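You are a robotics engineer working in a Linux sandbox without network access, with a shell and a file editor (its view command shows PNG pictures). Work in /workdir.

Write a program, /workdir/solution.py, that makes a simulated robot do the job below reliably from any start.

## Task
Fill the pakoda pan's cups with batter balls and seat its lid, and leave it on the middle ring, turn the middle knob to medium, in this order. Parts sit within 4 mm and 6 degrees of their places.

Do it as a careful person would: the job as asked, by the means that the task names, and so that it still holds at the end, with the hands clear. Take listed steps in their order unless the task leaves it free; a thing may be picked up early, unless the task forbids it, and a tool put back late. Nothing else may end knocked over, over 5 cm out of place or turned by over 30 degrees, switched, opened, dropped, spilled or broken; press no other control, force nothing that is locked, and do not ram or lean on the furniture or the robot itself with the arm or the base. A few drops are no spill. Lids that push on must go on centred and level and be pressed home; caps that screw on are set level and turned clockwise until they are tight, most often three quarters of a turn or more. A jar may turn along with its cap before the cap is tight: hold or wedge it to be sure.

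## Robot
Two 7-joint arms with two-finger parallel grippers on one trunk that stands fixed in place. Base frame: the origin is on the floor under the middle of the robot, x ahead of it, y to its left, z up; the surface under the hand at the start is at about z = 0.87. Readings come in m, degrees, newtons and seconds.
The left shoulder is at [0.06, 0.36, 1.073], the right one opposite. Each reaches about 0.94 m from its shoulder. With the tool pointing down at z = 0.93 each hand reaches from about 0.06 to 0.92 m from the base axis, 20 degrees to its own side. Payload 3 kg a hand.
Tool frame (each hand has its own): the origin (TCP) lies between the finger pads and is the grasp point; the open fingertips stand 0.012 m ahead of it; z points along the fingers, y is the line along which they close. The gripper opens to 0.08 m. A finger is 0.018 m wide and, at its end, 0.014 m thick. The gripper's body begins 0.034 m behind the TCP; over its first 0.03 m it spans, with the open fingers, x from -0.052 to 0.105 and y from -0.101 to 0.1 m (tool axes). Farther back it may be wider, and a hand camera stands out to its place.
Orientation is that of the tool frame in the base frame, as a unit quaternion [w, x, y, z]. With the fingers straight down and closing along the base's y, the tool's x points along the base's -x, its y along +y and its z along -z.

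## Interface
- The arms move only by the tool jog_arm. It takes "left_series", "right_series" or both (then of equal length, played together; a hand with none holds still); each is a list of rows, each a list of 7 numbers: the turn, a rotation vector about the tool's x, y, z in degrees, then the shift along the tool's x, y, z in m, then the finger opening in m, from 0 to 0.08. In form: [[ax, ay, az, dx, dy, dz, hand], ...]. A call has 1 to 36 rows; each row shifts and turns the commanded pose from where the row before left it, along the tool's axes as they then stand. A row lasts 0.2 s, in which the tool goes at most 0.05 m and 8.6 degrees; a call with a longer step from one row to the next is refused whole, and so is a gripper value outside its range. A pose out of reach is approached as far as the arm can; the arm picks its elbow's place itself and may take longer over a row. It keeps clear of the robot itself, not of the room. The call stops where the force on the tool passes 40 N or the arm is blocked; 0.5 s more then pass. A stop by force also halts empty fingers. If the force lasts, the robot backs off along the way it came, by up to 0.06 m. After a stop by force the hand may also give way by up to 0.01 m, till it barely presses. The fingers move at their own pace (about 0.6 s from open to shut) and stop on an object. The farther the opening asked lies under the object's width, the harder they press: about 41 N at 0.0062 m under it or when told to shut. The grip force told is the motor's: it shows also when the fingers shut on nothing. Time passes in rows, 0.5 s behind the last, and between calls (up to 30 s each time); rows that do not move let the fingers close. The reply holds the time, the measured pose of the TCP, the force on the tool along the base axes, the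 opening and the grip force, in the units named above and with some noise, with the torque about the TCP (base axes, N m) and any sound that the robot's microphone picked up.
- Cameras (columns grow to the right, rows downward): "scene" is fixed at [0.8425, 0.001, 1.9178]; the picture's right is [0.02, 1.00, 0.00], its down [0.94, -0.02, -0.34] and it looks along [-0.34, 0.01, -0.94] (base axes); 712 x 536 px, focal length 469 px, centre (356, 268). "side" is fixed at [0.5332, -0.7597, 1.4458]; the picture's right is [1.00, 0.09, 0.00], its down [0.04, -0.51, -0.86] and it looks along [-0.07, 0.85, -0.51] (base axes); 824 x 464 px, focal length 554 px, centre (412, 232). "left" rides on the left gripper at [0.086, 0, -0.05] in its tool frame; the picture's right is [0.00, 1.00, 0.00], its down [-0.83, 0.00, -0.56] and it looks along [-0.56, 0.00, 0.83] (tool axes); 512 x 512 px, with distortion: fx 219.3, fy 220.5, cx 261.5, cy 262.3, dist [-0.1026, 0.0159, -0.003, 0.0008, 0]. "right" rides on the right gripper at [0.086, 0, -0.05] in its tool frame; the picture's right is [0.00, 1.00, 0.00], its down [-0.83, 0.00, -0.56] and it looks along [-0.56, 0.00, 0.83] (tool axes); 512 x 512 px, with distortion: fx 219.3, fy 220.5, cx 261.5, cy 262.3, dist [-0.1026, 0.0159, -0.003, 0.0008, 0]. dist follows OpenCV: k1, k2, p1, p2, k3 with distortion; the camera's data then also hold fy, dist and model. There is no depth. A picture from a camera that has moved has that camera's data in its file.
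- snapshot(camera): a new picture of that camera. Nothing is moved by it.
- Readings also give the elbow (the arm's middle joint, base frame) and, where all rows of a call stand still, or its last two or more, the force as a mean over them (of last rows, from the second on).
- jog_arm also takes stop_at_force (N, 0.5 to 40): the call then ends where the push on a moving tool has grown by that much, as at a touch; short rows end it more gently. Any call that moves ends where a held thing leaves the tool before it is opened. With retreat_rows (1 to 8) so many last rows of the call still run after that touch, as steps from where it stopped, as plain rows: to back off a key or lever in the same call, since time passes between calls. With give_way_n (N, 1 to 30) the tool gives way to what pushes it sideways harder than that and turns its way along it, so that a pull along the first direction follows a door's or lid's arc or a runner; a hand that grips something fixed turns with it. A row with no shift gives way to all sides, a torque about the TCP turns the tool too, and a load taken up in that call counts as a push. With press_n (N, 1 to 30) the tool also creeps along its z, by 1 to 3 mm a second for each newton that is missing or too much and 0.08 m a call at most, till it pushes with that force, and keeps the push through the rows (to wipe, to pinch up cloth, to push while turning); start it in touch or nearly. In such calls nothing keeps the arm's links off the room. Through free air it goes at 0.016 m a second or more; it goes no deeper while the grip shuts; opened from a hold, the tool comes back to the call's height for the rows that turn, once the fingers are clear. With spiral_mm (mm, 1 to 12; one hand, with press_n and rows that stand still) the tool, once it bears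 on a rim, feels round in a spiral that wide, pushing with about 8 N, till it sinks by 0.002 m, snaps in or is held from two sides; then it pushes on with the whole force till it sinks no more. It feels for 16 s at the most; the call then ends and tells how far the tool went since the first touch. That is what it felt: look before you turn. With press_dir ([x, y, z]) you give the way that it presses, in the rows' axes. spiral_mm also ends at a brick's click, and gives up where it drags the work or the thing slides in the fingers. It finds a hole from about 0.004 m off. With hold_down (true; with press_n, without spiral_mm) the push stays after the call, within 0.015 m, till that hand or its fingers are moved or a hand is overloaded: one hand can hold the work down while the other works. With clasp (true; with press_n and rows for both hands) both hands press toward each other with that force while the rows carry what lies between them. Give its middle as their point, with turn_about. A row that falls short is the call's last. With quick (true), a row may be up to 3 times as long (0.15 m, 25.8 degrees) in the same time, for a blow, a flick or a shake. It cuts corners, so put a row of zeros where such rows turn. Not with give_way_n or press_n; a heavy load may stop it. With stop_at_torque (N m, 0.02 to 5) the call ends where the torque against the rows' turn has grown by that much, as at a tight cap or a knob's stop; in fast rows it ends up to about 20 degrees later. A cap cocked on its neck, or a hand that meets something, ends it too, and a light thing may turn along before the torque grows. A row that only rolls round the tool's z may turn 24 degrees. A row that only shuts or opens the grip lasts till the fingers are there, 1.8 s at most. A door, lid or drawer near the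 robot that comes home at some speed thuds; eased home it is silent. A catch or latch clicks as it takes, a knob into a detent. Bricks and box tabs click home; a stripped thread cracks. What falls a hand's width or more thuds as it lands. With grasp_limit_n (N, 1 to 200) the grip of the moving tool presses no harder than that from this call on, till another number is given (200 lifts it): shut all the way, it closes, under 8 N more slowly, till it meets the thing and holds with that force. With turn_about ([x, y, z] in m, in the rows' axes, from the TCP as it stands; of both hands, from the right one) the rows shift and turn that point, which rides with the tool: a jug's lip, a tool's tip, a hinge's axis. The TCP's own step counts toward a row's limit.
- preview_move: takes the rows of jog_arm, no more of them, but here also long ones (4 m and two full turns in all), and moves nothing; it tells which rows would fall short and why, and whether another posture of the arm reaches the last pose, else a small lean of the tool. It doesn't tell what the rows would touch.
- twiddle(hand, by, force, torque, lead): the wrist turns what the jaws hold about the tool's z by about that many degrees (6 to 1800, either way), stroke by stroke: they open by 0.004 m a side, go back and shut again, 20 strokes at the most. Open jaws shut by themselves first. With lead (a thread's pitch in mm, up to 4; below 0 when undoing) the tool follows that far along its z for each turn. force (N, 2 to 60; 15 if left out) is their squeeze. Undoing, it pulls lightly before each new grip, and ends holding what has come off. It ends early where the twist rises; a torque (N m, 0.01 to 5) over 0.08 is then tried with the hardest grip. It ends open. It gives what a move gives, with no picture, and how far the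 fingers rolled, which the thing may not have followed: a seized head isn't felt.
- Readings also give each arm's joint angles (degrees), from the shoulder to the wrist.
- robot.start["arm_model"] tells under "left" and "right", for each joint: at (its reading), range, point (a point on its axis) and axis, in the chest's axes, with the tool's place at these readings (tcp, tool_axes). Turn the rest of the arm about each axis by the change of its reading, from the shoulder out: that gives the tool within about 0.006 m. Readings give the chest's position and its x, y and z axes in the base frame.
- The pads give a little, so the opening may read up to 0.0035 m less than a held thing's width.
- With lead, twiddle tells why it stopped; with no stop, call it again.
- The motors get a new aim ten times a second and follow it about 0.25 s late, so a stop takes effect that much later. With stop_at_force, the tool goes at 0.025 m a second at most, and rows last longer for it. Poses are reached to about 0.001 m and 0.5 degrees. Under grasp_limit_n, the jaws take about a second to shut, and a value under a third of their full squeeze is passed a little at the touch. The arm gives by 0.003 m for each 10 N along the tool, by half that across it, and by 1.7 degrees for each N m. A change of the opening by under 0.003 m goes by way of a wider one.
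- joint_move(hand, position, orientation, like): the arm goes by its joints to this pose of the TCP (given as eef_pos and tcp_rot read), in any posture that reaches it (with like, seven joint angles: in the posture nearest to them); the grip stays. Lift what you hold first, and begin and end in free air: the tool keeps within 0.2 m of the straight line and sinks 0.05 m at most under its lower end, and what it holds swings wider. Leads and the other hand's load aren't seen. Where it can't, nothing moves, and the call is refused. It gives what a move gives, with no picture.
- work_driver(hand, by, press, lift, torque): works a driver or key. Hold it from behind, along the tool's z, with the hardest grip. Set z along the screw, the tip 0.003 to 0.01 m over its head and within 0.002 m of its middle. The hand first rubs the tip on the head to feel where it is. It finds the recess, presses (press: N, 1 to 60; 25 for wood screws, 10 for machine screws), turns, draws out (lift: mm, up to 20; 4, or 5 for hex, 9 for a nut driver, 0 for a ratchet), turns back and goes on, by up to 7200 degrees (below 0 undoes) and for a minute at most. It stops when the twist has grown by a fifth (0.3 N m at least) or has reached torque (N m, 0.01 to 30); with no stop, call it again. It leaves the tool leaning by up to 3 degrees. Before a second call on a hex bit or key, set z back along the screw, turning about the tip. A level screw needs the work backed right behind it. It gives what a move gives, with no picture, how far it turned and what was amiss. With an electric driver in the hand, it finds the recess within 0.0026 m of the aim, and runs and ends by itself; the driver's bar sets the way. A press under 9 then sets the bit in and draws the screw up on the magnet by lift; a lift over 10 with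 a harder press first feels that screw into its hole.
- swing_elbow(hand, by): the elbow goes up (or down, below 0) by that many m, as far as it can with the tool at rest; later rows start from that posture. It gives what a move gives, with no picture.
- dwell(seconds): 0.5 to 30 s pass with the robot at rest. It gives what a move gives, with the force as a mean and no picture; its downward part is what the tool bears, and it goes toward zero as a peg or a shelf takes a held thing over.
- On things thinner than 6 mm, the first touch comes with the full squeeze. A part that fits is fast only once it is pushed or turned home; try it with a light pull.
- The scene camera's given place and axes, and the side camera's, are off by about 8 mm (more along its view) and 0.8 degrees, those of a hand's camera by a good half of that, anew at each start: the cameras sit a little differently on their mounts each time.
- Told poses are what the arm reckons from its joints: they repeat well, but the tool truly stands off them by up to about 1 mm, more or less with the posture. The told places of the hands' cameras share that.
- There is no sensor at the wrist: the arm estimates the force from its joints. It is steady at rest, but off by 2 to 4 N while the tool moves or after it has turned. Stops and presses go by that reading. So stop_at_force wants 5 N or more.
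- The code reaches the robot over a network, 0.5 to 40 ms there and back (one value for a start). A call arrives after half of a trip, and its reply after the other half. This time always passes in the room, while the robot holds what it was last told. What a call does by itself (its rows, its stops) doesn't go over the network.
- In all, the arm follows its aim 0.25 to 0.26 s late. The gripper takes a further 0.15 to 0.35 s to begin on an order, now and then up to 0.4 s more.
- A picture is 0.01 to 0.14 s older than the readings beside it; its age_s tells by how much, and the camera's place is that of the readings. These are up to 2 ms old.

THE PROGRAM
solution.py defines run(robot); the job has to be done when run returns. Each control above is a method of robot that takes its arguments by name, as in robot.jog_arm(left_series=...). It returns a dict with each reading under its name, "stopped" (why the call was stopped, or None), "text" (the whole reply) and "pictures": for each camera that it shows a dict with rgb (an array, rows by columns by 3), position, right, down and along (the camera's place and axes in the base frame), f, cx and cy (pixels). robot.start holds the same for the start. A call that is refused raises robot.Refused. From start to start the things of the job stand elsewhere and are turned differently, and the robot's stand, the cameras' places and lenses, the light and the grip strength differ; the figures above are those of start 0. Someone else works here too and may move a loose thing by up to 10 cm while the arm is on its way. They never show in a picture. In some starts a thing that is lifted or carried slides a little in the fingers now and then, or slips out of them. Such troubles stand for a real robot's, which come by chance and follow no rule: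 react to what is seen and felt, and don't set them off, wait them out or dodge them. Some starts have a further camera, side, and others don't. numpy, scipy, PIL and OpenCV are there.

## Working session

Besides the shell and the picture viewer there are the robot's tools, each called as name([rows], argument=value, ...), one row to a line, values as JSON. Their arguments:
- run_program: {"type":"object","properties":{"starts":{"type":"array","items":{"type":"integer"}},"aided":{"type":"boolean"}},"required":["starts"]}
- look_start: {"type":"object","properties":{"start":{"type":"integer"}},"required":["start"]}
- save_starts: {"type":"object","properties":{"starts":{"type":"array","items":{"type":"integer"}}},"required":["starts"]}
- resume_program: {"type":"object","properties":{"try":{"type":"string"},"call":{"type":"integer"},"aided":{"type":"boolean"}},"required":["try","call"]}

Start 0 reads:
t: 0.0
left_eef_pos: [0.6251, 0.2967, 1.253]
left_tcp_rot: [0.0, 0.0, 1.0, 0.0]
left_force: [0.0, 0.0, 0.0]
left_ft_torque: [0.0, 0.0, 0.0]
left_width: 0.08
left_grasp_force: 0.2
left_joint angles: [5.2, 2.3, 1.2, 88.8, -0.1, 88.9, 6.4]
left_elbow: [0.1549, 0.35, 1.385]
right_eef_pos: [0.4812, -0.2095, 1.2564]
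right_tcp_rot: [0.001, 0.001, 1.0, 0.001]
right_force: [0.0, 0.0, 0.0]
right_ft_torque: [0.0, 0.0, 0.0]
right_width: 0.08
right_grasp_force: 0.1
right_joint angles: [8.7, -19.9, 8.9, 112.2, 3.1, 87.4, 17.0]
right_elbow: [0.0268, -0.3521, 1.398]
chest position: [-0.0, -0.0, 1.0729]
chest axes: [[1.0, -0.0002, 0.0], [0.0002, 1.0, 0.0], [0.0, 0.0, 1.0]]
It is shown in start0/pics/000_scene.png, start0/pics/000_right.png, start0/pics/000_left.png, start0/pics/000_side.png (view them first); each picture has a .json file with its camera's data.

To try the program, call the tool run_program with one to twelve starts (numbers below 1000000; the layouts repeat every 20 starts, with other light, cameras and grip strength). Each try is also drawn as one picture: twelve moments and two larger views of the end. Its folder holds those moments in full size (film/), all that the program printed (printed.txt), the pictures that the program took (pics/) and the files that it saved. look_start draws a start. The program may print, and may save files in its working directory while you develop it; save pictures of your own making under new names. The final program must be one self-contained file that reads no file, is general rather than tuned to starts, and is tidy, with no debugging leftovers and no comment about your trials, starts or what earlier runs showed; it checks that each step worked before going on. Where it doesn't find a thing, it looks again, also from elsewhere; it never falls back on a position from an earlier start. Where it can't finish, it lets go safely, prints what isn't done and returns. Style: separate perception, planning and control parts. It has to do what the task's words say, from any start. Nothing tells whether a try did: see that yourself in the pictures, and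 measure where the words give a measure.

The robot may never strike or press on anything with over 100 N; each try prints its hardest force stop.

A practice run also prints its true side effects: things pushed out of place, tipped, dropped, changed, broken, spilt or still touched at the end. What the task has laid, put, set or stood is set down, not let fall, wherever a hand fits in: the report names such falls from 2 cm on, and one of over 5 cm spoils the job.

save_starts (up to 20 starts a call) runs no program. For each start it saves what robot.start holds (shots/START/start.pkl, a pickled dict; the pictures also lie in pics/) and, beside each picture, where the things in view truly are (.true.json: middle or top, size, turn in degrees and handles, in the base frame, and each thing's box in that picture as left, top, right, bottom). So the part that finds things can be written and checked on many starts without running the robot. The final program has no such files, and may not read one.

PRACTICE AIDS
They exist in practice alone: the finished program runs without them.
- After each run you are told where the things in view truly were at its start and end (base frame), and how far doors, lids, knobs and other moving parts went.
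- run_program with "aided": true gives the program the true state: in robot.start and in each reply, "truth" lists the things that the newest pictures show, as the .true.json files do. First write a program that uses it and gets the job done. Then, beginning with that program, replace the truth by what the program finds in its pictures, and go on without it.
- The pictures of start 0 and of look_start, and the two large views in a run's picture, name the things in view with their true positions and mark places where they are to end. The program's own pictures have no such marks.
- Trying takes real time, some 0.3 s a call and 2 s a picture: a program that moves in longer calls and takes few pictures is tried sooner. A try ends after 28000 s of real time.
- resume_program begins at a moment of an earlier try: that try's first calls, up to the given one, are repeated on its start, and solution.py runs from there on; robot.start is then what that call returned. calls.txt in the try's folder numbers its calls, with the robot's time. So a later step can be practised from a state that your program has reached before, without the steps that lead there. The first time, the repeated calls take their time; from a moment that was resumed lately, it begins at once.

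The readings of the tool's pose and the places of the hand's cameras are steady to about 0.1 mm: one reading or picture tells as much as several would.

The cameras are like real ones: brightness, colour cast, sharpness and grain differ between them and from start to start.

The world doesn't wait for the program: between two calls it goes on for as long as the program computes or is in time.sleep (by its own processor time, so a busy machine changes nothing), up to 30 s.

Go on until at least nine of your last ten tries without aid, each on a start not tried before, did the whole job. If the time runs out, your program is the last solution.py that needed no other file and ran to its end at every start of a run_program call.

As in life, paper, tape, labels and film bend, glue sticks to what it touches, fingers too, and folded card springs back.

```bash
cd /workdir; ls -laR . | head -50; cat start0/pics/*.json; nproc; free -g; python3 -c "import cv2, scipy, numpy; print(cv2.__version__, scipy.__version__, numpy.__version__)"
```

```text
.:
total 16
drwxr-xr-x  4 agent agent 4096 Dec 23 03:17 .
drwxr-xr-x 22 root  root  4096 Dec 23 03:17 ..
drwxr-xr-x  2 agent agent 4096 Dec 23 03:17 pics
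drwxr-xr-x  3 agent agent 4096 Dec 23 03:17 start0

./pics:
total 8
drwxr-xr-x 2 agent agent 4096 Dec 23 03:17 .
drwxr-xr-x 4 agent agent 4096 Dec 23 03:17 ..

./start0:
total 12
drwxr-xr-x 3 agent agent 4096 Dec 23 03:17 .
drwxr-xr-x 4 agent agent 4096 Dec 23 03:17 ..
drwxr-xr-x 2 agent agent 4096 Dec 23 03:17 pics

./start0/pics:
total 2076
drwxr-xr-x 2 agent agent   4096 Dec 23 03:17 .
drwxr-xr-x 3 agent agent   4096 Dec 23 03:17 ..
-rw-r--r-- 1 agent agent    273 Jan  1  1970 000_left.json
-rw-r--r-- 1 agent agent 394318 Jan  1  1970 000_left.png
-rw-r--r-- 1 agent agent    272 Jan  1  1970 000_right.json
-rw-r--r-- 1 agent agent 422212 Jan  1  1970 000_right.png
-rw-r--r-- 1 agent agent    195 Jan  1  1970 000_scene.json
-rw-r--r-- 1 agent agent 577085 Jan  1  1970 000_scene.png
-rw-r--r-- 1 agent agent    197 Jan  1  1970 000_side.json
-rw-r--r-- 1 agent agent 698579 Jan  1  1970 000_side.png
{"position": [0.5393, 0.2964, 1.3026], "right": [0.0004, 1.0, 0.0007], "down": [0.8271, -0.0007, 0.5621], "along": [0.5621, 0.0004, -0.8271], "f": 219.3, "cx": 261.5, "cy": 262.3, "fy": 220.5, "dist": [-0.1026, 0.0159, -0.003, 0.0008, 0], "model": "radial", "age_s": 0.064}{"position": [0.3946, -0.2103, 1.3062], "right": [0.0014, 1.0, 0.0014], "down": [0.8258, -0.0021, 0.564], "along": [0.564, 0.0004, -0.8258], "f": 219.3, "cx": 261.5, "cy": 262.3, "fy": 220.5, "dist": [-0.1026, 0.0159, -0.003, 0.0008, 0], "model": "radial", "age_s": 0.079}{"position": [0.8425, 0.001, 1.9178], "right": [0.0188, 0.9998, 0.0], "down": [0.9408, -0.0177, -0.3384], "along": [-0.3383, 0.0064, -0.941], "f": 468.7, "cx": 356.0, "cy": 268.0, "age_s": 0.066}{"position": [0.5332, -0.7597, 1.4458], "right": [0.9963, 0.0855, 0.0], "down": [0.0439, -0.512, -0.8579], "along": [-0.0733, 0.8547, -0.5138], "f":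 554.1, "cx": 412.0, "cy": 232.0, "age_s": 0.069}2
               total        used        free      shared  buff/cache   available
Mem:               3           0           3           0           0           3
Swap:              0           0           0
4.12.0 1.16.1 2.3.5
```

View /workdir/start0/pics/000_scene.png

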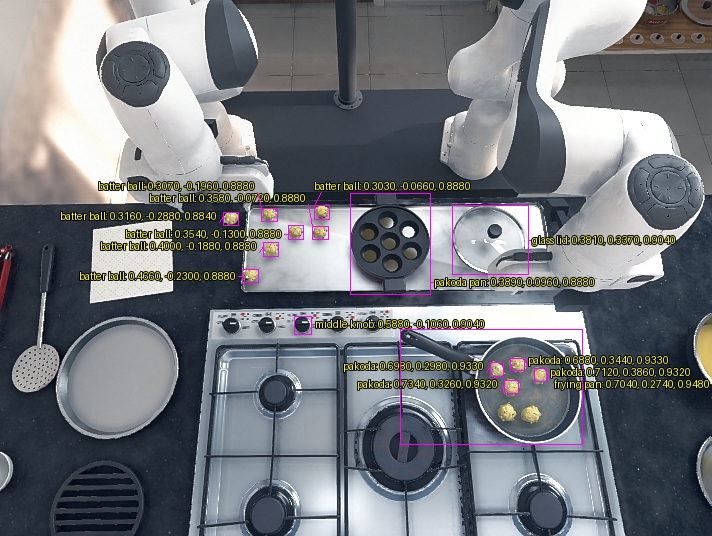

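View /workdir/start0/pics/000_right.png

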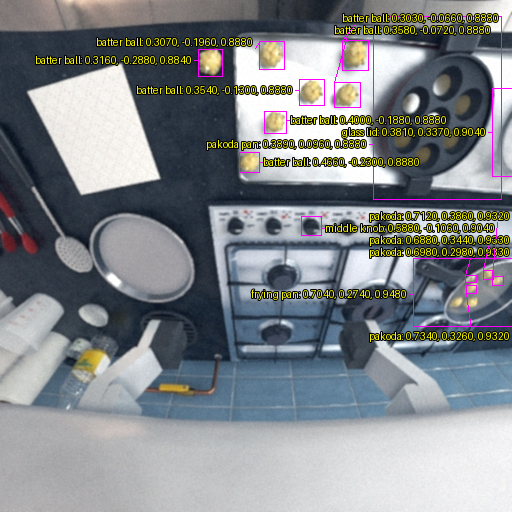

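View /workdir/start0/pics/000_left.png

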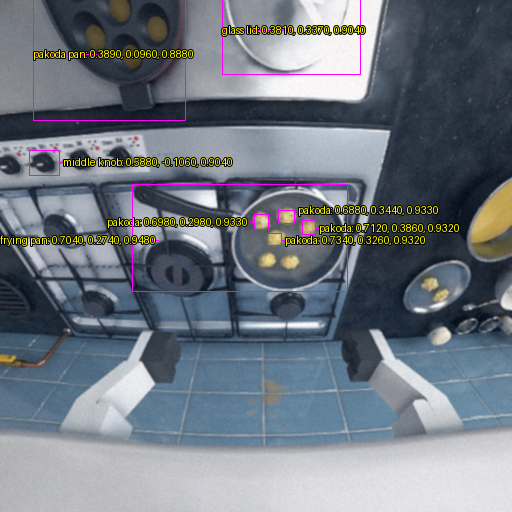

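View /workdir/start0/pics/000_side.png

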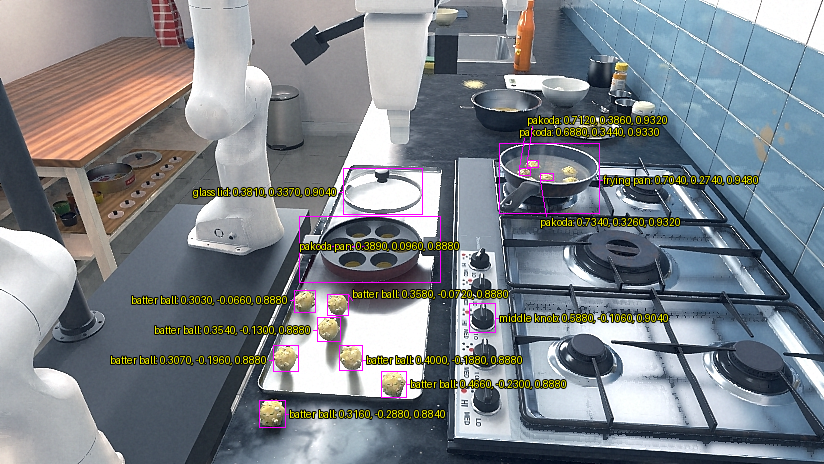

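save_starts(starts=[0,1,2,3,4,5,6,7,8,9,10,11,12,13,14,15,16,17,18,19])

```text
shots/0: start.pkl, pics/000_scene.true.json, pics/000_right.true.json, pics/000_left.true.json, pics/000_side.true.json
shots/1: start.pkl, pics/000_scene.true.json, pics/000_right.true.json, pics/000_left.true.json, pics/000_side.true.json
shots/2: start.pkl, pics/000_scene.true.json, pics/000_right.true.json, pics/000_left.true.json, pics/000_side.true.json
shots/3: start.pkl, pics/000_scene.true.json, pics/000_right.true.json, pics/000_left.true.json, pics/000_side.true.json
shots/4: start.pkl, pics/000_scene.true.json, pics/000_right.true.json, pics/000_left.true.json, pics/000_side.true.json
shots/5: start.pkl, pics/000_scene.true.json, pics/000_right.true.json, pics/000_left.true.json, pics/000_side.true.json
shots/6: start.pkl, pics/000_scene.true.json, pics/000_right.true.json, pics/000_left.true.json, pics/000_side.true.json
shots/7: start.pkl, pics/000_scene.true.json, pics/000_right.true.json, pics/000_left.true.json, pics/000_side.true.json
shots/8: start.pkl, pics/000_scene.true.json, pics/000_right.true.json, pics/000_left.true.json, pics/000_side.true.json
shots/9: start.pkl, pics/000_scene.true.json, pics/000_right.true.json, pics/000_left.true.json, pics/000_side.true.json
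shots/10: start.pkl, pics/000_scene.true.json, pics/000_right.true.json, pics/000_left.true.json, pics/000_side.true.json
shots/11: start.pkl, pics/000_scene.true.json, pics/000_right.true.json, pics/000_left.true.json, pics/000_side.true.json
shots/12: start.pkl, pics/000_scene.true.json, pics/000_right.true.json, pics/000_left.true.json, pics/000_side.true.json
shots/13: start.pkl, pics/000_scene.true.json, pics/000_right.true.json, pics/000_left.true.json, pics/000_side.true.json
shots/14: start.pkl, pics/000_scene.true.json, pics/000_right.true.json, pics/000_left.true.json, pics/000_side.true.json
shots/15: start.pkl, pics/000_scene.true.json, pics/000_right.true.json, pics/000_left.true.json, pics/000_side.true.json
shots/16: start.pkl, pics/000_scene.true.json, pics/000_right.true.json, pics/000_left.true.json, pics/000_side.true.json
shots/17: start.pkl, pics/000_scene.true.json, pics/000_right.true.json, pics/000_left.true.json, pics/000_side.true.json
shots/18: start.pkl, pics/000_scene.true.json, pics/000_right.true.json, pics/000_left.true.json, pics/000_side.true.json
shots/19: start.pkl, pics/000_scene.true.json, pics/000_right.true.json, pics/000_left.true.json, pics/000_side.true.json
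```

```bash
cd /workdir; ls -R shots/0; cat shots/0/pics/000_scene.true.json; echo; python3 -c "
import pickle
d=pickle.load(open('shots/0/start.pkl','rb'))
for k,v in d.items():
    if k=='pictures':
        for c,p in v.items(): print(c,{a:(b if a!='rgb' else (b.shape,b.dtype)) for a,b in p.items()})
    else: print(k,repr(v))
"
```

```text
shots/0:
pics
start.pkl

shots/0/pics:
000_left.json
000_left.png
000_left.true.json
000_right.json
000_right.png
000_right.true.json
000_scene.json
000_scene.png
000_scene.true.json
000_side.json
000_side.png
000_side.true.json
{"time_s": 0.0, "things": [{"name": "middle ring", "top": [0.844, 0.104, 0.916], "size": [0.17, 0.17], "yaw": -90.0}, {"name": "pakoda pan", "centre": [0.389, 0.096, 0.888], "size": [0.256, 0.189, 0.029], "yaw": -177.0, "tilt": 0, "foot_top_z": [0.874, 0.903], "box": [350, 193, 430, 294]}, {"name": "batter ball", "centre": [0.358, -0.072, 0.888], "size": [0.034, 0.033, 0.028], "yaw": -90.0, "tilt": 0, "foot_top_z": [0.874, 0.902], "box": [312, 226, 328, 239]}, {"name": "batter ball", "centre": [0.303, -0.066, 0.888], "size": [0.034, 0.033, 0.028], "yaw": -137.0, "tilt": 0, "foot_top_z": [0.874, 0.902], "box": [314, 205, 329, 219]}, {"name": "batter ball", "centre": [0.354, -0.13, 0.888], "size": [0.034, 0.033, 0.028], "yaw": -110.0, "tilt": 0, "foot_top_z": [0.874, 0.902], "box": [288, 225, 303, 239]}, {"name": "batter ball", "centre": [0.307, -0.196, 0.888], "size": [0.034, 0.033, 0.028], "yaw": -98.0, "tilt": 0, "foot_top_z": [0.874, 0.902], "box": [261, 208, 277, 221]}, {"name": "batter ball", "centre": [0.466, -0.23, 0.888], "size": [0.034, 0.033, 0.028], "yaw": 107.0, "tilt": 0, "foot_top_z": [0.874, 0.902], "box": [242, 269, 258, 282]}, {"name": "batter ball", "centre": [0.4, -0.188, 0.888], "size":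 [0.034, 0.033, 0.028], "yaw": -70.0, "tilt": 0, "foot_top_z": [0.874, 0.902], "box": [263, 242, 278, 256]}, {"name": "batter ball", "centre": [0.316, -0.288, 0.884], "size": [0.034, 0.033, 0.028], "yaw": 111.0, "tilt": 0, "foot_top_z": [0.87, 0.898], "box": [223, 212, 238, 225]}, {"name": "glass lid", "centre": [0.381, 0.337, 0.904], "size": [0.177, 0.177, 0.06], "yaw": -153.0, "tilt": 0, "foot_top_z": [0.874, 0.934], "box": [452, 205, 528, 274]}, {"name": "middle knob", "centre": [0.588, -0.106, 0.904], "handles": [[0.588, -0.106, 0.908]], "moves": "turns", "axis": [0.0, 0.0, 1.0], "pivot": [0.588, -0.106, 0.891], "now": 0.0, "shut_open": [0.0, 160.0], "box": [294, 316, 311, 334]}, {"name": "pakoda", "centre": [0.698, 0.298, 0.933], "size": [0.036, 0.032, 0.025], "yaw": 43.0, "tilt": 0, "foot_top_z": [0.92, 0.945], "box": [490, 362, 503, 376]}, {"name": "frying pan", "centre": [0.704, 0.274, 0.948], "size": [0.37, 0.205, 0.065], "yaw": -114.0, "tilt": 0, "foot_top_z": [0.916, 0.981], "handles": [[0.659, 0.172, 0.968]], "box": [400, 329, 582, 444]}, {"name": "pakoda", "centre": [0.688, 0.344, 0.933], "size": [0.037, 0.032, 0.025], "yaw": 82.0, "tilt": 0, "foot_top_z": [0.92, 0.945], "box": [510, 358, 524, 370]}, {"name": "pakoda", "centre": [0.734, 0.326, 0.932], "size": [0.038, 0.033, 0.023], "yaw": 129.0, "tilt": 0, "foot_top_z": [0.92, 0.943], "box": [504, 380, 518, 393]}, {"name": "pakoda", "centre": [0.712, 0.386, 0.932], "size": [0.036, 0.031, 0.025], "yaw": -27.0, "tilt": 0, "foot_top_z": [0.92, 0.945], "box": [534, 368, 546, 381]}]}
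stopped None
text 't: 0.0\nleft_eef_pos: [0.6251, 0.2967, 1.253]\nleft_tcp_rot: [0.0, 0.0, 1.0, 0.0]\nleft_force: [0.0, 0.0, 0.0]\nleft_ft_torque: [0.0, 0.0, 0.0]\nleft_width: 0.08\nleft_grasp_force: 0.2\nleft_joint angles: [5.2, 2.3, 1.2, 88.8, -0.1, 88.9, 6.4]\nleft_elbow: [0.1549, 0.35, 1.385]\nright_eef_pos: [0.4812, -0.2095, 1.2564]\nright_tcp_rot: [0.001, 0.001, 1.0, 0.001]\nright_force: [0.0, 0.0, 0.0]\nright_ft_torque: [0.0, 0.0, 0.0]\nright_width: 0.08\nright_grasp_force: 0.1\nright_joint angles: [8.7, -19.9, 8.9, 112.2, 3.1, 87.4, 17.0]\nright_elbow: [0.0268, -0.3521, 1.398]\nchest position: [-0.0, -0.0, 1.0729]\nchest axes: [[1.0, -0.0002, 0.0], [0.0002, 1.0, 0.0], [0.0, 0.0, 1.0]]'
t 0.0
left_eef_pos [0.6251, 0.2967, 1.253]
left_tcp_rot [0.0, 0.0, 1.0, 0.0]
left_force [0.0, 0.0, 0.0]
left_ft_torque [0.0, 0.0, 0.0]
left_width 0.08
left_grasp_force 0.2
left_joint angles [5.2, 2.3, 1.2, 88.8, -0.1, 88.9, 6.4]
left_elbow [0.1549, 0.35, 1.385]
right_eef_pos [0.4812, -0.2095, 1.2564]
right_tcp_rot [0.001, 0.001, 1.0, 0.001]
right_force [0.0, 0.0, 0.0]
right_ft_torque [0.0, 0.0, 0.0]
right_width 0.08
right_grasp_force 0.1
right_joint angles [8.7, -19.9, 8.9, 112.2, 3.1, 87.4, 17.0]
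right_elbow [0.0268, -0.3521, 1.398]
chest position [-0.0, -0.0, 1.0729]
chest axes [[1.0, -0.0002, 0.0], [0.0002, 1.0, 0.0], [0.0, 0.0, 1.0]]
scene {'position': array([8.4250e-01, 1.0000e-03, 1.9178e+00]), 'right': array([0.0188, 0.9998, 0.    ]), 'down': array([ 0.9408, -0.0177, -0.3384]), 'along': array([-0.3383,  0.0064, -0.941 ]), 'f': 468.7, 'cx': 356.0, 'cy': 268.0, 'age_s': 0.066, 'rgb': ((536, 712, 3), dtype('uint8'))}
right {'position': array([ 0.3946, -0.2103,  1.3062]), 'right': array([0.0014, 1.    , 0.0014]), 'down': array([ 0.8258, -0.0021,  0.564 ]), 'along': array([ 5.640e-01,  4.000e-04, -8.258e-01]), 'f': 219.3, 'cx': 261.5, 'cy': 262.3, 'fy': 220.5, 'dist': array([-0.1026,  0.0159, -0.003 ,  0.0008,  0.    ]), 'model': 'radial', 'age_s': 0.079, 'rgb': ((512, 512, 3), dtype('uint8'))}
left {'position': array([0.5393, 0.2964, 1.3026]), 'right': array([4.e-04, 1.e+00, 7.e-04]), 'down': array([ 8.271e-01, -7.000e-04,  5.621e-01]), 'along': array([ 5.621e-01,  4.000e-04, -8.271e-01]), 'f': 219.3, 'cx': 261.5, 'cy': 262.3, 'fy': 220.5, 'dist': array([-0.1026,  0.0159, -0.003 ,  0.0008,  0.    ]), 'model': 'radial', 'age_s': 0.064, 'rgb': ((512, 512, 3), dtype('uint8'))}
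side {'position': array([ 0.5332, -0.7597,  1.4458]), 'right': array([0.9963, 0.0855, 0.    ]), 'down': array([ 0.0439, -0.512 , -0.8579]), 'along': array([-0.0733,  0.8547, -0.5138]), 'f': 554.1, 'cx': 412.0, 'cy': 232.0, 'age_s': 0.069, 'rgb': ((464, 824, 3), dtype('uint8'))}
arm_model {'left': {'at': [5.24, 2.33, 1.17, 88.82, -0.06, 88.89, 6.43], 'range': [[-164.0, 164.0], [-99.0, 99.0], [-164.0, 164.0], [6.0, 174.0], [-164.0, 164.0], [-33.0, 179.0], [-209.0, 119.0]], 'point': [[0.06, 0.36, 0.0], [0.06, 0.36, 0.0], [0.0728, 0.3588, 0.3157], [0.1547, 0.3496, 0.3124], [0.5379, 0.3066, 0.3872], [0.5379, 0.3066, 0.3872], [0.6252, 0.2968, 0.2801]], 'axis': [[0.0, 0.0, -1.0], [0.0914, 0.9958, 0.0], [-0.0405, 0.0037, -0.9992], [0.1118, 0.9937, -0.0008], [-0.9935, 0.1117, 0.02], [0.1118, 0.9937, 0.0001], [0.0007, -0.0002, 1.0]], 'slides': [False, False, False, False, False, False, False], 'tcp': [0.6252, 0.2968, 0.1801], 'tool_axes': [[-1.0, -0.0002, 0.0007], [-0.0002, 1.0, 0.0002], [-0.0007, 0.0002, -1.0]]}, 'right': {'at': [8.71, -19.9, 8.88, 112.23, 3.06, 87.35, 17.0], 'range': [[-164.0, 164.0], [-99.0, 99.0], [-164.0, 164.0], [6.0, 174.0], [-164.0, 164.0], [-33.0, 179.0], [-209.0, 119.0]], 'point': [[0.06, -0.36, 0.0], [0.06, -0.36, 0.0], [-0.0463, -0.3763, 0.2971], [0.0275, -0.3521, 0.3249], [0.3968, -0.2352, 0.3901], [0.3968, -0.2352, 0.3901], [0.4811, -0.2094, 0.2833]], 'axis': [[0.0, 0.0, 1.0], [-0.1514, 0.9885, 0.0], [-0.3364, -0.0515, 0.9403], [-0.2931, 0.9547, -0.0525], [0.9557, 0.2909, -0.0444], [-0.2912, 0.9567, 0.0007], [0.0015, 0.0012, -1.0]], 'slides': [False, False, False, False, False, False, False], 'tcp': [0.4812, -0.2093, 0.1833], 'tool_axes': [[-1.0, 0.0012, -0.0015], [0.0012, 1.0, 0.0012], [0.0015, 0.0012, -1.0]]}}
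```

```bash
cd /workdir; cat > montage.py <<'E'
import sys, cv2, numpy as np
def montage(files, out, cols, scale=1.0, crop=None):
    ims=[]
    for f in files:
        im=cv2.imread(f) if isinstance(f,str) else f
        if crop: im=im[crop[1]:crop[3],crop[0]:crop[2]]
        im=cv2.resize(im,None,fx=scale,fy=scale,interpolation=cv2.INTER_AREA if scale<1 else cv2.INTER_CUBIC)
        ims.append(im)
    h=max(i.shape[0] for i in ims); w=max(i.shape[1] for i in ims)
    rows=(len(ims)+cols-1)//cols
    M=np.zeros((rows*h,cols*w,3),np.uint8)
    for k,i in enumerate(ims):
        M[k//cols*h:k//cols*h+i.shape[0],k%cols*w:k%cols*w+i.shape[1]]=i
    cv2.imwrite(out,M)
E
mkdir -p v; python3 -c "
from montage import *
for j in range(0,20,4):
    montage([f'shots/{i}/pics/000_scene.png' for i in range(j,j+4)],f'v/m{j}.png',2)
"
python3 -c "
import json,pickle
for i in range(20):
    d=pickle.load(open(f'shots/{i}/start.pkl','rb'))
    T={}
    for c in d['pictures']:
        for t in json.load(open(f'shots/{i}/pics/000_{c}.true.json'))['things']:
            T[(t['name'],tuple(t.get('centre',t.get('top'))))]=t
    print('==',i,d['left_eef_pos'],d['right_eef_pos'],d['chest position'],d['pictures']['scene']['position'],d['pictures']['scene']['f'],d['pictures']['scene']['rgb'].shape,d['pictures']['left']['f'],d['pictures']['left']['rgb'].shape)
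    for (n,c),t in T.items():
        if n in('pakoda','batter ball'): continue
        print('  ',n,c,t.get('size'),t.get('yaw'),t.get('foot_top_z'),t.get('handles'),t.get('now'),t.get('shut_open'))
    print('   balls',[(c) for (n,c),t in T.items() if n=='batter ball'], set(tuple(t['size']) for (n,c),t in T.items() if n=='batter ball'))
"
```

```text
== 0 [0.6251, 0.2967, 1.253] [0.4812, -0.2095, 1.2564] [-0.0, -0.0, 1.0729] [8.4250e-01 1.0000e-03 1.9178e+00] 468.7 (536, 712, 3) 219.3 (512, 512, 3)
   middle ring (0.844, 0.104, 0.916) [0.17, 0.17] -90.0 None None None None
   pakoda pan (0.389, 0.096, 0.888) [0.256, 0.189, 0.029] -177.0 [0.874, 0.903] None None None
   glass lid (0.381, 0.337, 0.904) [0.177, 0.177, 0.06] -153.0 [0.874, 0.934] None None None
   middle knob (0.588, -0.106, 0.904) None None None [[0.588, -0.106, 0.908]] 0.0 [0.0, 160.0]
   frying pan (0.704, 0.274, 0.948) [0.37, 0.205, 0.065] -114.0 [0.916, 0.981] [[0.659, 0.172, 0.968]] None None
   balls [(0.358, -0.072, 0.888), (0.303, -0.066, 0.888), (0.354, -0.13, 0.888), (0.307, -0.196, 0.888), (0.466, -0.23, 0.888), (0.4, -0.188, 0.888), (0.316, -0.288, 0.884)] {(0.034, 0.033, 0.028)}
== 1 [0.5797, 0.2079, 1.1616] [0.6046, -0.3504, 1.2199] [0.0001, -0.0, 1.0731] [0.3696 0.1539 2.0311] 415.4 (536, 712, 3) 219.3 (512, 512, 3)
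   middle ring (0.894, 0.054, 0.916) [0.17, 0.17] -90.0 None None None None
   pakoda pan (0.461, 0.067, 0.888) [0.256, 0.189, 0.029] -90.0 [0.874, 0.903] None None None
   glass lid (0.459, 0.322, 0.904) [0.177, 0.177, 0.06] -90.0 [0.874, 0.934] None None None
   middle knob (0.638, -0.156, 0.904) None None None [[0.638, -0.156, 0.908]] 0.0 [0.0, 160.0]
   frying pan (0.754, 0.224, 0.948) [0.37, 0.205, 0.065] -114.0 [0.916, 0.981] [[0.709, 0.122, 0.968]] None None
   front right knob (0.638, -0.312, 0.904) None None None [[0.638, -0.312, 0.908]] 0.0 [0.0, 160.0]
   balls [(0.426, -0.119, 0.888), (0.352, -0.331, 0.884), (0.53, -0.272, 0.888), (0.411, -0.257, 0.888), (0.456, -0.34, 0.884), (0.552, -0.127, 0.888), (0.464, -0.198, 0.888)] {(0.034, 0.033, 0.028)}
== 2 [0.5222, 0.1473, 1.26] [0.5015, -0.2162, 1.2371] [-0.0, 0.0001, 1.0728] [1.0069 0.095  2.2733] 686.9 (536, 712, 3) 219.3 (512, 512, 3)
   middle ring (0.844, 0.104, 0.916) [0.17, 0.17] -90.0 None None None None
   pakoda pan (0.405, 0.104, 0.888) [0.256, 0.189, 0.029] -90.0 [0.874, 0.903] None None None
   glass lid (0.405, 0.359, 0.904) [0.177, 0.177, 0.06] -90.0 [0.874, 0.934] None None None
   middle knob (0.588, -0.106, 0.904) None None None [[0.588, -0.106, 0.908]] 0.0 [0.0, 160.0]
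   back right knob (0.588, -0.184, 0.904) None None None [[0.588, -0.184, 0.908]] 0.0 [0.0, 160.0]
   front right knob (0.588, -0.262, 0.904) None None None [[0.588, -0.262, 0.908]] 0.0 [0.0, 160.0]
   front left knob (0.588, 0.05, 0.904) None None None [[0.588, 0.05, 0.908]] 160.0 [0.0, 160.0]
   back left knob (0.588, -0.028, 0.904) None None None [[0.588, -0.028, 0.908]] 0.0 [0.0, 160.0]
   balls [(0.369, -0.081, 0.888), (0.394, -0.287, 0.884), (0.335, -0.146, 0.888), (0.467, -0.144, 0.888), (0.466, -0.213, 0.888), (0.354, -0.214, 0.888), (0.492, -0.063, 0.888)] {(0.034, 0.033, 0.028)}
== 3 [0.5628, 0.1916, 1.1696] [0.5993, -0.3375, 1.2608] [-0.0002, 0.0, 1.0731] [ 0.6096 -0.1767  1.9871] 586.7 (536, 712, 3) 219.3 (512, 512, 3)
   middle ring (0.894, 0.054, 0.916) [0.17, 0.17] -90.0 None None None None
   pakoda pan (0.457, 0.115, 0.888) [0.256, 0.189, 0.029] -90.0 [0.874, 0.903] None None None
   glass lid (0.455, 0.37, 0.904) [0.177, 0.177, 0.06] -90.0 [0.874, 0.934] None None None
   middle knob (0.638, -0.156, 0.904) None None None [[0.638, -0.156, 0.908]] 0.0 [0.0, 160.0]
   frying pan (0.754, 0.224, 0.948) [0.37, 0.205, 0.065] -114.0 [0.916, 0.981] [[0.709, 0.122, 0.968]] None None
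   long steel tray (0.457, 0.115, 0.876) [0.73, 0.225, 0.012] -90.0 [0.87, 0.882] None None None
   front left knob (0.638, 0.0, 0.904) None None None [[0.638, 0.0, 0.908]] 160.0 [0.0, 160.0]
   balls [(0.422, -0.07, 0.888), (0.549, -0.072, 0.888), (0.367, -0.057, 0.888), (0.459, -0.135, 0.888), (0.491, -0.051, 0.888), (0.395, -0.218, 0.888), (0.391, -0.129, 0.888)] {(0.034, 0.033, 0.028)}
== 4 [0.6348, 0.2424, 1.1913] [0.4964, -0.2526, 1.2509] [-0.0, 0.0002, 1.0731] [ 0.8848 -0.0804  1.9484] 514.2 (536, 712, 3) 219.3 (512, 512, 3)
   middle ring (0.894, 0.054, 0.916) [0.17, 0.17] -90.0 None None None None
   pakoda pan (0.451, 0.056, 0.888) [0.256, 0.189, 0.029] -90.0 [0.874, 0.903] None None None
   glass lid (0.453, 0.311, 0.904) [0.177, 0.177, 0.06] -90.0 [0.874, 0.934] None None None
   middle knob (0.638, -0.156, 0.904) None None None [[0.638, -0.156, 0.908]] 0.0 [0.0, 160.0]
   frying pan (0.754, 0.224, 0.948) [0.37, 0.205, 0.065] -114.0 [0.916, 0.981] [[0.709, 0.122, 0.968]] None None
   balls [(0.414, -0.129, 0.888), (0.486, -0.13, 0.888), (0.381, -0.326, 0.884), (0.363, -0.137, 0.888), (0.381, -0.192, 0.888), (0.465, -0.327, 0.884), (0.553, -0.336, 0.884)] {(0.034, 0.033, 0.028)}
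== 5 [0.5958, 0.1016, 1.1754] [0.5027, -0.3386, 1.2458] [0.0, -0.0, 1.0729] [ 0.2401 -0.0561  1.9501] 537.5 (536, 712, 3) 219.3 (512, 512, 3)
   middle ring (0.844, 0.004, 0.916) [0.17, 0.17] -90.0 None None None None
   pakoda pan (0.406, 0.013, 0.888) [0.256, 0.189, 0.029] -91.0 [0.874, 0.903] None None None
   glass lid (0.412, 0.268, 0.904) [0.177, 0.177, 0.06] -91.0 [0.874, 0.934] None None None
   middle knob (0.588, -0.206, 0.904) None None None [[0.588, -0.206, 0.908]] 0.0 [0.0, 160.0]
   frying pan (0.704, 0.174, 0.948) [0.37, 0.205, 0.065] -114.0 [0.916, 0.981] [[0.659, 0.072, 0.968]] None None
   front left knob (0.588, -0.05, 0.904) None None None [[0.588, -0.05, 0.908]] 160.0 [0.0, 160.0]
   balls [(0.365, -0.171, 0.888), (0.489, -0.16, 0.888), (0.47, -0.388, 0.884), (0.4, -0.237, 0.888), (0.317, -0.391, 0.884), (0.489, -0.316, 0.888), (0.411, -0.378, 0.884)] {(0.034, 0.033, 0.028)}
== 6 [0.6425, 0.1012, 1.185] [0.4946, -0.3551, 1.2139] [-0.0, -0.0001, 1.0731] [ 0.2867 -0.0558  1.9411] 516.7 (536, 712, 3) 219.3 (512, 512, 3)
   middle ring (0.844, -0.046, 0.916) [0.17, 0.17] -90.0 None None None None
   pakoda pan (0.408, -0.039, 0.888) [0.256, 0.189, 0.029] -91.0 [0.874, 0.903] None None None
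   glass lid (0.412, 0.216, 0.904) [0.177, 0.177, 0.06] -91.0 [0.874, 0.934] None None None
   middle knob (0.588, -0.256, 0.904) None None None [[0.588, -0.256, 0.908]] 0.0 [0.0, 160.0]
   frying pan (0.704, 0.124, 0.948) [0.37, 0.205, 0.065] -114.0 [0.916, 0.981] [[0.659, 0.022, 0.968]] None None
   balls [(0.37, -0.223, 0.888), (0.48, -0.234, 0.888), (0.351, -0.282, 0.888), (0.311, -0.367, 0.888), (0.498, -0.359, 0.888), (0.498, -0.292, 0.888), (0.404, -0.349, 0.888)] {(0.034, 0.033, 0.028)}
== 7 [0.5566, 0.0557, 1.261] [0.4868, -0.3933, 1.2223] [0.0001, -0.0001, 1.073] [0.2768 0.0381 1.9541] 541.4 (536, 712, 3) 219.3 (512, 512, 3)
   middle ring (0.844, -0.046, 0.916) [0.17, 0.17] -90.0 None None None None
   pakoda pan (0.414, -0.003, 0.888) [0.256, 0.189, 0.029] -89.0 [0.874, 0.903] None None None
   glass lid (0.409, 0.252, 0.904) [0.177, 0.177, 0.06] -89.0 [0.874, 0.934] None None None
   middle knob (0.588, -0.256, 0.904) None None None [[0.588, -0.256, 0.908]] 0.0 [0.0, 160.0]
   front right knob (0.588, -0.412, 0.904) None None None [[0.588, -0.412, 0.908]] 0.0 [0.0, 160.0]
   back right knob (0.588, -0.334, 0.904) None None None [[0.588, -0.334, 0.908]] 0.0 [0.0, 160.0]
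   frying pan (0.704, 0.124, 0.948) [0.37, 0.205, 0.065] -114.0 [0.916, 0.981] [[0.659, 0.022, 0.968]] None None
   balls [(0.381, -0.188, 0.888), (0.505, -0.166, 0.888), (0.327, -0.426, 0.884), (0.324, -0.194, 0.888), (0.515, -0.274, 0.888), (0.374, -0.347, 0.888), (0.461, -0.432, 0.884)] {(0.034, 0.033, 0.028)}
== 8 [0.5244, 0.3242, 1.2647] [0.5106, -0.1128, 1.2237] [-0.0, -0.0001, 1.073] [0.2522 0.2317 2.0161] 463.9 (536, 712, 3) 219.3 (512, 512, 3)
   middle ring (0.794, 0.154, 0.916) [0.17, 0.17] -90.0 None None None None
   pakoda pan (0.359, 0.198, 0.888) [0.256, 0.189, 0.029] -89.0 [0.874, 0.903] None None None
   glass lid (0.355, 0.453, 0.904) [0.177, 0.177, 0.06] -89.0 [0.874, 0.934] None None None
   middle knob (0.538, -0.056, 0.904) None None None [[0.538, -0.056, 0.908]] 0.0 [0.0, 160.0]
   back right knob (0.538, -0.134, 0.904) None None None [[0.538, -0.134, 0.908]] 0.0 [0.0, 160.0]
   front right knob (0.538, -0.212, 0.904) None None None [[0.538, -0.212, 0.908]] 0.0 [0.0, 160.0]
   back left knob (0.538, 0.022, 0.904) None None None [[0.538, 0.022, 0.908]] 0.0 [0.0, 160.0]
   balls [(0.326, 0.013, 0.888), (0.277, 0.038, 0.888), (0.408, -0.105, 0.888), (0.414, -0.238, 0.884), (0.394, 0.001, 0.888), (0.274, -0.138, 0.888), (0.345, -0.135, 0.888)] {(0.034, 0.033, 0.028)}
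== 9 [0.5474, 0.0595, 1.2675] [0.4631, -0.3527, 1.1824] [0.0003, 0.0, 1.0731] [0.4224 0.2014 2.3235] 736.3 (536, 712, 3) 219.3 (512, 512, 3)
   middle ring (0.794, 0.004, 0.916) [0.17, 0.17] -90.0 None None None None
   pakoda pan (0.356, 0.014, 0.888) [0.256, 0.189, 0.029] -89.0 [0.874, 0.903] None None None
   glass lid (0.351, 0.269, 0.904) [0.177, 0.177, 0.06] -89.0 [0.874, 0.934] None None None
   middle knob (0.538, -0.206, 0.904) None None None [[0.538, -0.206, 0.908]] 0.0 [0.0, 160.0]
   front right knob (0.538, -0.362, 0.904) None None None [[0.538, -0.362, 0.908]] 0.0 [0.0, 160.0]
   back right knob (0.538, -0.284, 0.904) None None None [[0.538, -0.284, 0.908]] 0.0 [0.0, 160.0]
   small burner cap (0.683, -0.258, 0.906) [0.046, 0.046, 0.008] -90.0 [0.902, 0.91] None None None
   back left knob (0.538, -0.128, 0.904) None None None [[0.538, -0.128, 0.908]] 0.0 [0.0, 160.0]
   small burner crown (0.683, -0.258, 0.895) [0.076, 0.076, 0.02] -90.0 [0.885, 0.905] None None None
   balls [(0.325, -0.172, 0.888), (0.444, -0.169, 0.888), (0.292, -0.238, 0.888), (0.354, -0.281, 0.888), (0.289, -0.388, 0.884), (0.402, -0.366, 0.884), (0.455, -0.299, 0.888)] {(0.034, 0.033, 0.028)}
== 10 [0.5088, 0.1714, 1.2098] [0.4912, -0.2621, 1.196] [-0.0002, 0.0001, 1.073] [ 0.8552 -0.0047  1.9385] 551.7 (536, 712, 3) 219.3 (512, 512, 3)
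   middle ring (0.844, 0.104, 0.916) [0.17, 0.17] -90.0 None None None None
   pakoda pan (0.404, 0.113, 0.888) [0.256, 0.189, 0.029] -88.0 [0.874, 0.903] None None None
   glass lid (0.394, 0.367, 0.904) [0.177, 0.177, 0.06] -88.0 [0.874, 0.934] None None None
   middle knob (0.588, -0.106, 0.904) None None None [[0.588, -0.106, 0.908]] 0.0 [0.0, 160.0]
   front right knob (0.588, -0.262, 0.904) None None None [[0.588, -0.262, 0.908]] 0.0 [0.0, 160.0]
   back right knob (0.588, -0.184, 0.904) None None None [[0.588, -0.184, 0.908]] 0.0 [0.0, 160.0]
   front left knob (0.588, 0.05, 0.904) None None None [[0.588, 0.05, 0.908]] 160.0 [0.0, 160.0]
   long steel tray (0.404, 0.113, 0.876) [0.73, 0.225, 0.012] -88.0 [0.87, 0.882] None None None
   balls [(0.374, -0.074, 0.888), (0.48, -0.199, 0.888), (0.343, -0.14, 0.888), (0.475, -0.117, 0.888), (0.356, -0.29, 0.884), (0.487, -0.282, 0.884), (0.504, -0.061, 0.888)] {(0.034, 0.033, 0.028)}
== 11 [0.5552, 0.0931, 1.2042] [0.6177, -0.301, 1.1762] [0.0001, -0.0, 1.0731] [0.6151 0.0636 1.9953] 530.4 (536, 712, 3) 219.3 (512, 512, 3)
   middle ring (0.794, 0.054, 0.916) [0.17, 0.17] -90.0 None None None None
   pakoda pan (0.343, 0.08, 0.888) [0.256, 0.189, 0.029] -91.0 [0.874, 0.903] None None None
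   glass lid (0.347, 0.335, 0.904) [0.177, 0.177, 0.06] -91.0 [0.874, 0.934] None None None
   middle knob (0.538, -0.156, 0.904) None None None [[0.538, -0.156, 0.908]] 0.0 [0.0, 160.0]
   front right knob (0.538, -0.312, 0.904) None None None [[0.538, -0.312, 0.908]] 0.0 [0.0, 160.0]
   back right knob (0.538, -0.234, 0.904) None None None [[0.538, -0.234, 0.908]] 0.0 [0.0, 160.0]
   small burner cap (0.683, -0.208, 0.906) [0.046, 0.046, 0.008] -90.0 [0.902, 0.91] None None None
   small burner crown (0.683, -0.208, 0.895) [0.076, 0.076, 0.02] -90.0 [0.885, 0.905] None None None
   front left knob (0.538, 0.0, 0.904) None None None [[0.538, 0.0, 0.908]] 160.0 [0.0, 160.0]
   balls [(0.305, -0.105, 0.888), (0.411, -0.116, 0.888), (0.255, -0.185, 0.888), (0.258, -0.33, 0.884), (0.457, -0.339, 0.884), (0.371, -0.209, 0.888), (0.327, -0.327, 0.884)] {(0.034, 0.033, 0.028)}
== 12 [0.5386, 0.2096, 1.1611] [0.4541, -0.2981, 1.1775] [0.0002, -0.0001, 1.0729] [0.6201 0.2167 2.3239] 736.3 (536, 712, 3) 219.3 (512, 512, 3)
   middle ring (0.894, 0.054, 0.916) [0.17, 0.17] -90.0 None None None None
   pakoda pan (0.449, 0.058, 0.888) [0.256, 0.189, 0.029] -90.0 [0.874, 0.903] None None None
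   glass lid (0.448, 0.313, 0.904) [0.177, 0.177, 0.06] -90.0 [0.874, 0.934] None None None
   middle knob (0.638, -0.156, 0.904) None None None [[0.638, -0.156, 0.908]] 0.0 [0.0, 160.0]
   frying pan (0.754, 0.224, 0.948) [0.37, 0.205, 0.065] -114.0 [0.916, 0.981] [[0.709, 0.122, 0.968]] None None
   front right knob (0.638, -0.312, 0.904) None None None [[0.638, -0.312, 0.908]] 0.0 [0.0, 160.0]
   back right knob (0.638, -0.234, 0.904) None None None [[0.638, -0.234, 0.908]] 0.0 [0.0, 160.0]
   balls [(0.414, -0.127, 0.888), (0.477, -0.104, 0.888), (0.539, -0.334, 0.884), (0.362, -0.242, 0.888), (0.477, -0.335, 0.884), (0.415, -0.257, 0.888), (0.534, -0.262, 0.888)] {(0.034, 0.033, 0.028)}
== 13 [0.5482, 0.1305, 1.1964] [0.5387, -0.2803, 1.2586] [-0.0001, -0.0001, 1.0729] [0.612  0.0501 2.0129] 448.9 (536, 712, 3) 219.3 (512, 512, 3)
   middle ring (0.844, 0.054, 0.916) [0.17, 0.17] -90.0 None None None None
   pakoda pan (0.416, 0.103, 0.888) [0.256, 0.189, 0.029] -90.0 [0.874, 0.903] None None None
   glass lid (0.401, 0.372, 0.904) [0.177, 0.177, 0.06] 86.0 [0.874, 0.934] None None None
   middle knob (0.588, -0.156, 0.904) None None None [[0.588, -0.156, 0.908]] 0.0 [0.0, 160.0]
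   front left knob (0.588, 0.0, 0.904) None None None [[0.588, 0.0, 0.908]] 160.0 [0.0, 160.0]
   frying pan (0.704, 0.224, 0.948) [0.37, 0.205, 0.065] -114.0 [0.916, 0.981] [[0.659, 0.122, 0.968]] None None
   long steel tray (0.416, 0.103, 0.876) [0.73, 0.225, 0.012] -90.0 [0.87, 0.882] None None None
   balls [(0.379, -0.082, 0.888), (0.32, -0.069, 0.888), (0.5, -0.129, 0.888), (0.402, -0.236, 0.888), (0.465, -0.225, 0.888), (0.321, -0.184, 0.888), (0.441, -0.067, 0.888)] {(0.034, 0.033, 0.028)}
== 14 [0.5737, 0.024, 1.211] [0.4617, -0.3681, 1.2091] [-0.0002, 0.0001, 1.073] [ 0.1945 -0.045   1.9258] 505.9 (536, 712, 3) 219.3 (512, 512, 3)
   middle ring (0.844, -0.046, 0.916) [0.17, 0.17] -90.0 None None None None
   pakoda pan (0.408, -0.039, 0.888) [0.256, 0.189, 0.029] -89.0 [0.874, 0.903] None None None
   glass lid (0.404, 0.216, 0.904) [0.177, 0.177, 0.06] -89.0 [0.874, 0.934] None None None
   middle knob (0.588, -0.256, 0.904) None None None [[0.588, -0.256, 0.908]] 0.0 [0.0, 160.0]
   front left knob (0.588, -0.1, 0.904) None None None [[0.588, -0.1, 0.908]] 160.0 [0.0, 160.0]
   back right knob (0.588, -0.334, 0.904) None None None [[0.588, -0.334, 0.908]] 0.0 [0.0, 160.0]
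   front right knob (0.588, -0.412, 0.904) None None None [[0.588, -0.412, 0.908]] 0.0 [0.0, 160.0]
   frying pan (0.704, 0.124, 0.948) [0.37, 0.205, 0.065] -114.0 [0.916, 0.981] [[0.659, 0.022, 0.968]] None None
   balls [(0.375, -0.225, 0.888), (0.447, -0.224, 0.888), (0.494, -0.364, 0.888), (0.317, -0.436, 0.884), (0.446, -0.441, 0.884), (0.425, -0.294, 0.888), (0.318, -0.203, 0.888)] {(0.034, 0.033, 0.028)}
== 15 [0.5386, 0.1729, 1.1932] [0.5766, -0.2855, 1.195] [-0.0, -0.0, 1.0731] [ 0.8805 -0.028   2.2781] 683.5 (536, 712, 3) 219.3 (512, 512, 3)
   middle ring (0.794, 0.104, 0.916) [0.17, 0.17] -90.0 None None None None
   pakoda pan (0.363, 0.145, 0.888) [0.256, 0.189, 0.029] -91.0 [0.874, 0.903] None None None
   glass lid (0.365, 0.4, 0.904) [0.177, 0.177, 0.06] -91.0 [0.874, 0.934] None None None
   middle knob (0.538, -0.106, 0.904) None None None [[0.538, -0.106, 0.908]] 0.0 [0.0, 160.0]
   front right knob (0.538, -0.262, 0.904) None None None [[0.538, -0.262, 0.908]] 0.0 [0.0, 160.0]
   back right knob (0.538, -0.184, 0.904) None None None [[0.538, -0.184, 0.908]] 0.0 [0.0, 160.0]
   front left knob (0.538, 0.05, 0.904) None None None [[0.538, 0.05, 0.908]] 160.0 [0.0, 160.0]
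   frying pan (0.654, 0.274, 0.948) [0.37, 0.205, 0.065] -114.0 [0.916, 0.981] [[0.609, 0.172, 0.968]] None None
   balls [(0.325, -0.04, 0.888), (0.376, -0.166, 0.888), (0.319, -0.095, 0.888), (0.26, -0.234, 0.886), (0.381, -0.084, 0.888), (0.267, -0.159, 0.888), (0.349, -0.286, 0.884)] {(0.034, 0.033, 0.028)}
== 16 [0.6541, 0.2411, 1.2159] [0.5078, -0.2528, 1.2537] [0.0001, -0.0, 1.0731] [0.2826 0.017  1.9862] 434.1 (536, 712, 3) 219.3 (512, 512, 3)
   middle ring (0.794, 0.104, 0.916) [0.17, 0.17] -90.0 None None None None
   pakoda pan (0.364, 0.159, 0.888) [0.256, 0.189, 0.029] -91.0 [0.874, 0.903] None None None
   glass lid (0.366, 0.414, 0.904) [0.177, 0.177, 0.06] -91.0 [0.874, 0.934] None None None
   middle knob (0.538, -0.106, 0.904) None None None [[0.538, -0.106, 0.908]] 0.0 [0.0, 160.0]
   frying pan (0.654, 0.274, 0.948) [0.37, 0.205, 0.065] -114.0 [0.916, 0.981] [[0.609, 0.172, 0.968]] None None
   balls [(0.326, -0.025, 0.888), (0.391, -0.085, 0.888), (0.277, -0.077, 0.888), (0.457, -0.091, 0.888), (0.449, -0.284, 0.884), (0.3, -0.159, 0.888), (0.362, -0.144, 0.888)] {(0.034, 0.033, 0.028)}
== 17 [0.4819, 0.2026, 1.1835] [0.5059, -0.2769, 1.2004] [-0.0001, 0.0001, 1.0729] [0.4959 0.1527 2.0554] 483.6 (536, 712, 3) 219.3 (512, 512, 3)
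   middle ring (0.844, 0.104, 0.916) [0.17, 0.17] -90.0 None None None None
   pakoda pan (0.399, 0.12, 0.888) [0.256, 0.189, 0.029] 84.0 [0.874, 0.903] None None None
   glass lid (0.391, 0.371, 0.904) [0.177, 0.177, 0.06] -90.0 [0.874, 0.934] None None None
   middle knob (0.588, -0.106, 0.904) None None None [[0.588, -0.106, 0.908]] 0.0 [0.0, 160.0]
   front right knob (0.588, -0.262, 0.904) None None None [[0.588, -0.262, 0.908]] 0.0 [0.0, 160.0]
   back right knob (0.588, -0.184, 0.904) None None None [[0.588, -0.184, 0.908]] 0.0 [0.0, 160.0]
   front left knob (0.588, 0.05, 0.904) None None None [[0.588, 0.05, 0.908]] 160.0 [0.0, 160.0]
   long steel tray (0.39, 0.116, 0.876) [0.73, 0.225, 0.012] -90.0 [0.87, 0.882] None None None
   balls [(0.353, -0.069, 0.888), (0.481, -0.047, 0.888), (0.453, -0.225, 0.888), (0.308, -0.189, 0.888), (0.406, -0.052, 0.888), (0.35, -0.289, 0.884), (0.392, -0.214, 0.888)] {(0.034, 0.033, 0.028)}
== 18 [0.458, 0.1599, 1.2534] [0.6223, -0.2942, 1.1943] [0.0001, 0.0002, 1.073] [0.4115 0.1592 2.0538] 519.5 (536, 712, 3) 219.3 (512, 512, 3)
   middle ring (0.844, 0.104, 0.916) [0.17, 0.17] -90.0 None None None None
   pakoda pan (0.405, 0.104, 0.888) [0.256, 0.189, 0.029] -90.0 [0.874, 0.903] None None None
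   glass lid (0.405, 0.359, 0.904) [0.177, 0.177, 0.06] -90.0 [0.874, 0.934] None None None
   middle knob (0.588, -0.106, 0.904) None None None [[0.588, -0.106, 0.908]] 0.0 [0.0, 160.0]
   front right knob (0.588, -0.262, 0.904) None None None [[0.588, -0.262, 0.908]] 0.0 [0.0, 160.0]
   back right knob (0.588, -0.184, 0.904) None None None [[0.588, -0.184, 0.908]] 0.0 [0.0, 160.0]
   small burner cap (0.733, -0.158, 0.906) [0.046, 0.046, 0.008] -90.0 [0.902, 0.91] None None None
   small burner crown (0.733, -0.158, 0.895) [0.076, 0.076, 0.02] -90.0 [0.885, 0.905] None None None
   large steel plate (0.69, -0.5, 0.882) [0.256, 0.25, 0.024] -90.0 [0.87, 0.894] None None None
   balls [(0.369, -0.081, 0.888), (0.484, -0.089, 0.888), (0.317, -0.199, 0.888), (0.417, -0.221, 0.888), (0.426, -0.063, 0.888), (0.318, -0.275, 0.885), (0.483, -0.202, 0.888)] {(0.034, 0.033, 0.028)}
== 19 [0.5979, 0.2537, 1.1956] [0.5657, -0.3092, 1.2305] [0.0, -0.0001, 1.0731] [0.3687 0.5001 2.2784] 736.3 (536, 712, 3) 219.3 (512, 512, 3)
   middle ring (0.894, 0.104, 0.916) [0.17, 0.17] -90.0 None None None None
   pakoda pan (0.458, 0.121, 0.888) [0.256, 0.189, 0.029] -91.0 [0.874, 0.903] None None None
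   glass lid (0.463, 0.376, 0.904) [0.177, 0.177, 0.06] -91.0 [0.874, 0.934] None None None
   middle knob (0.638, -0.106, 0.904) None None None [[0.638, -0.106, 0.908]] 0.0 [0.0, 160.0]
   frying pan (0.754, 0.274, 0.948) [0.37, 0.205, 0.065] -114.0 [0.916, 0.981] [[0.709, 0.172, 0.968]] None None
   front right knob (0.638, -0.262, 0.904) None None None [[0.638, -0.262, 0.908]] 0.0 [0.0, 160.0]
   balls [(0.419, -0.063, 0.888), (0.391, -0.13, 0.888), (0.376, -0.29, 0.884), (0.507, -0.2, 0.888), (0.467, -0.125, 0.888), (0.377, -0.196, 0.888), (0.464, -0.283, 0.884)] {(0.034, 0.033, 0.028)}
```

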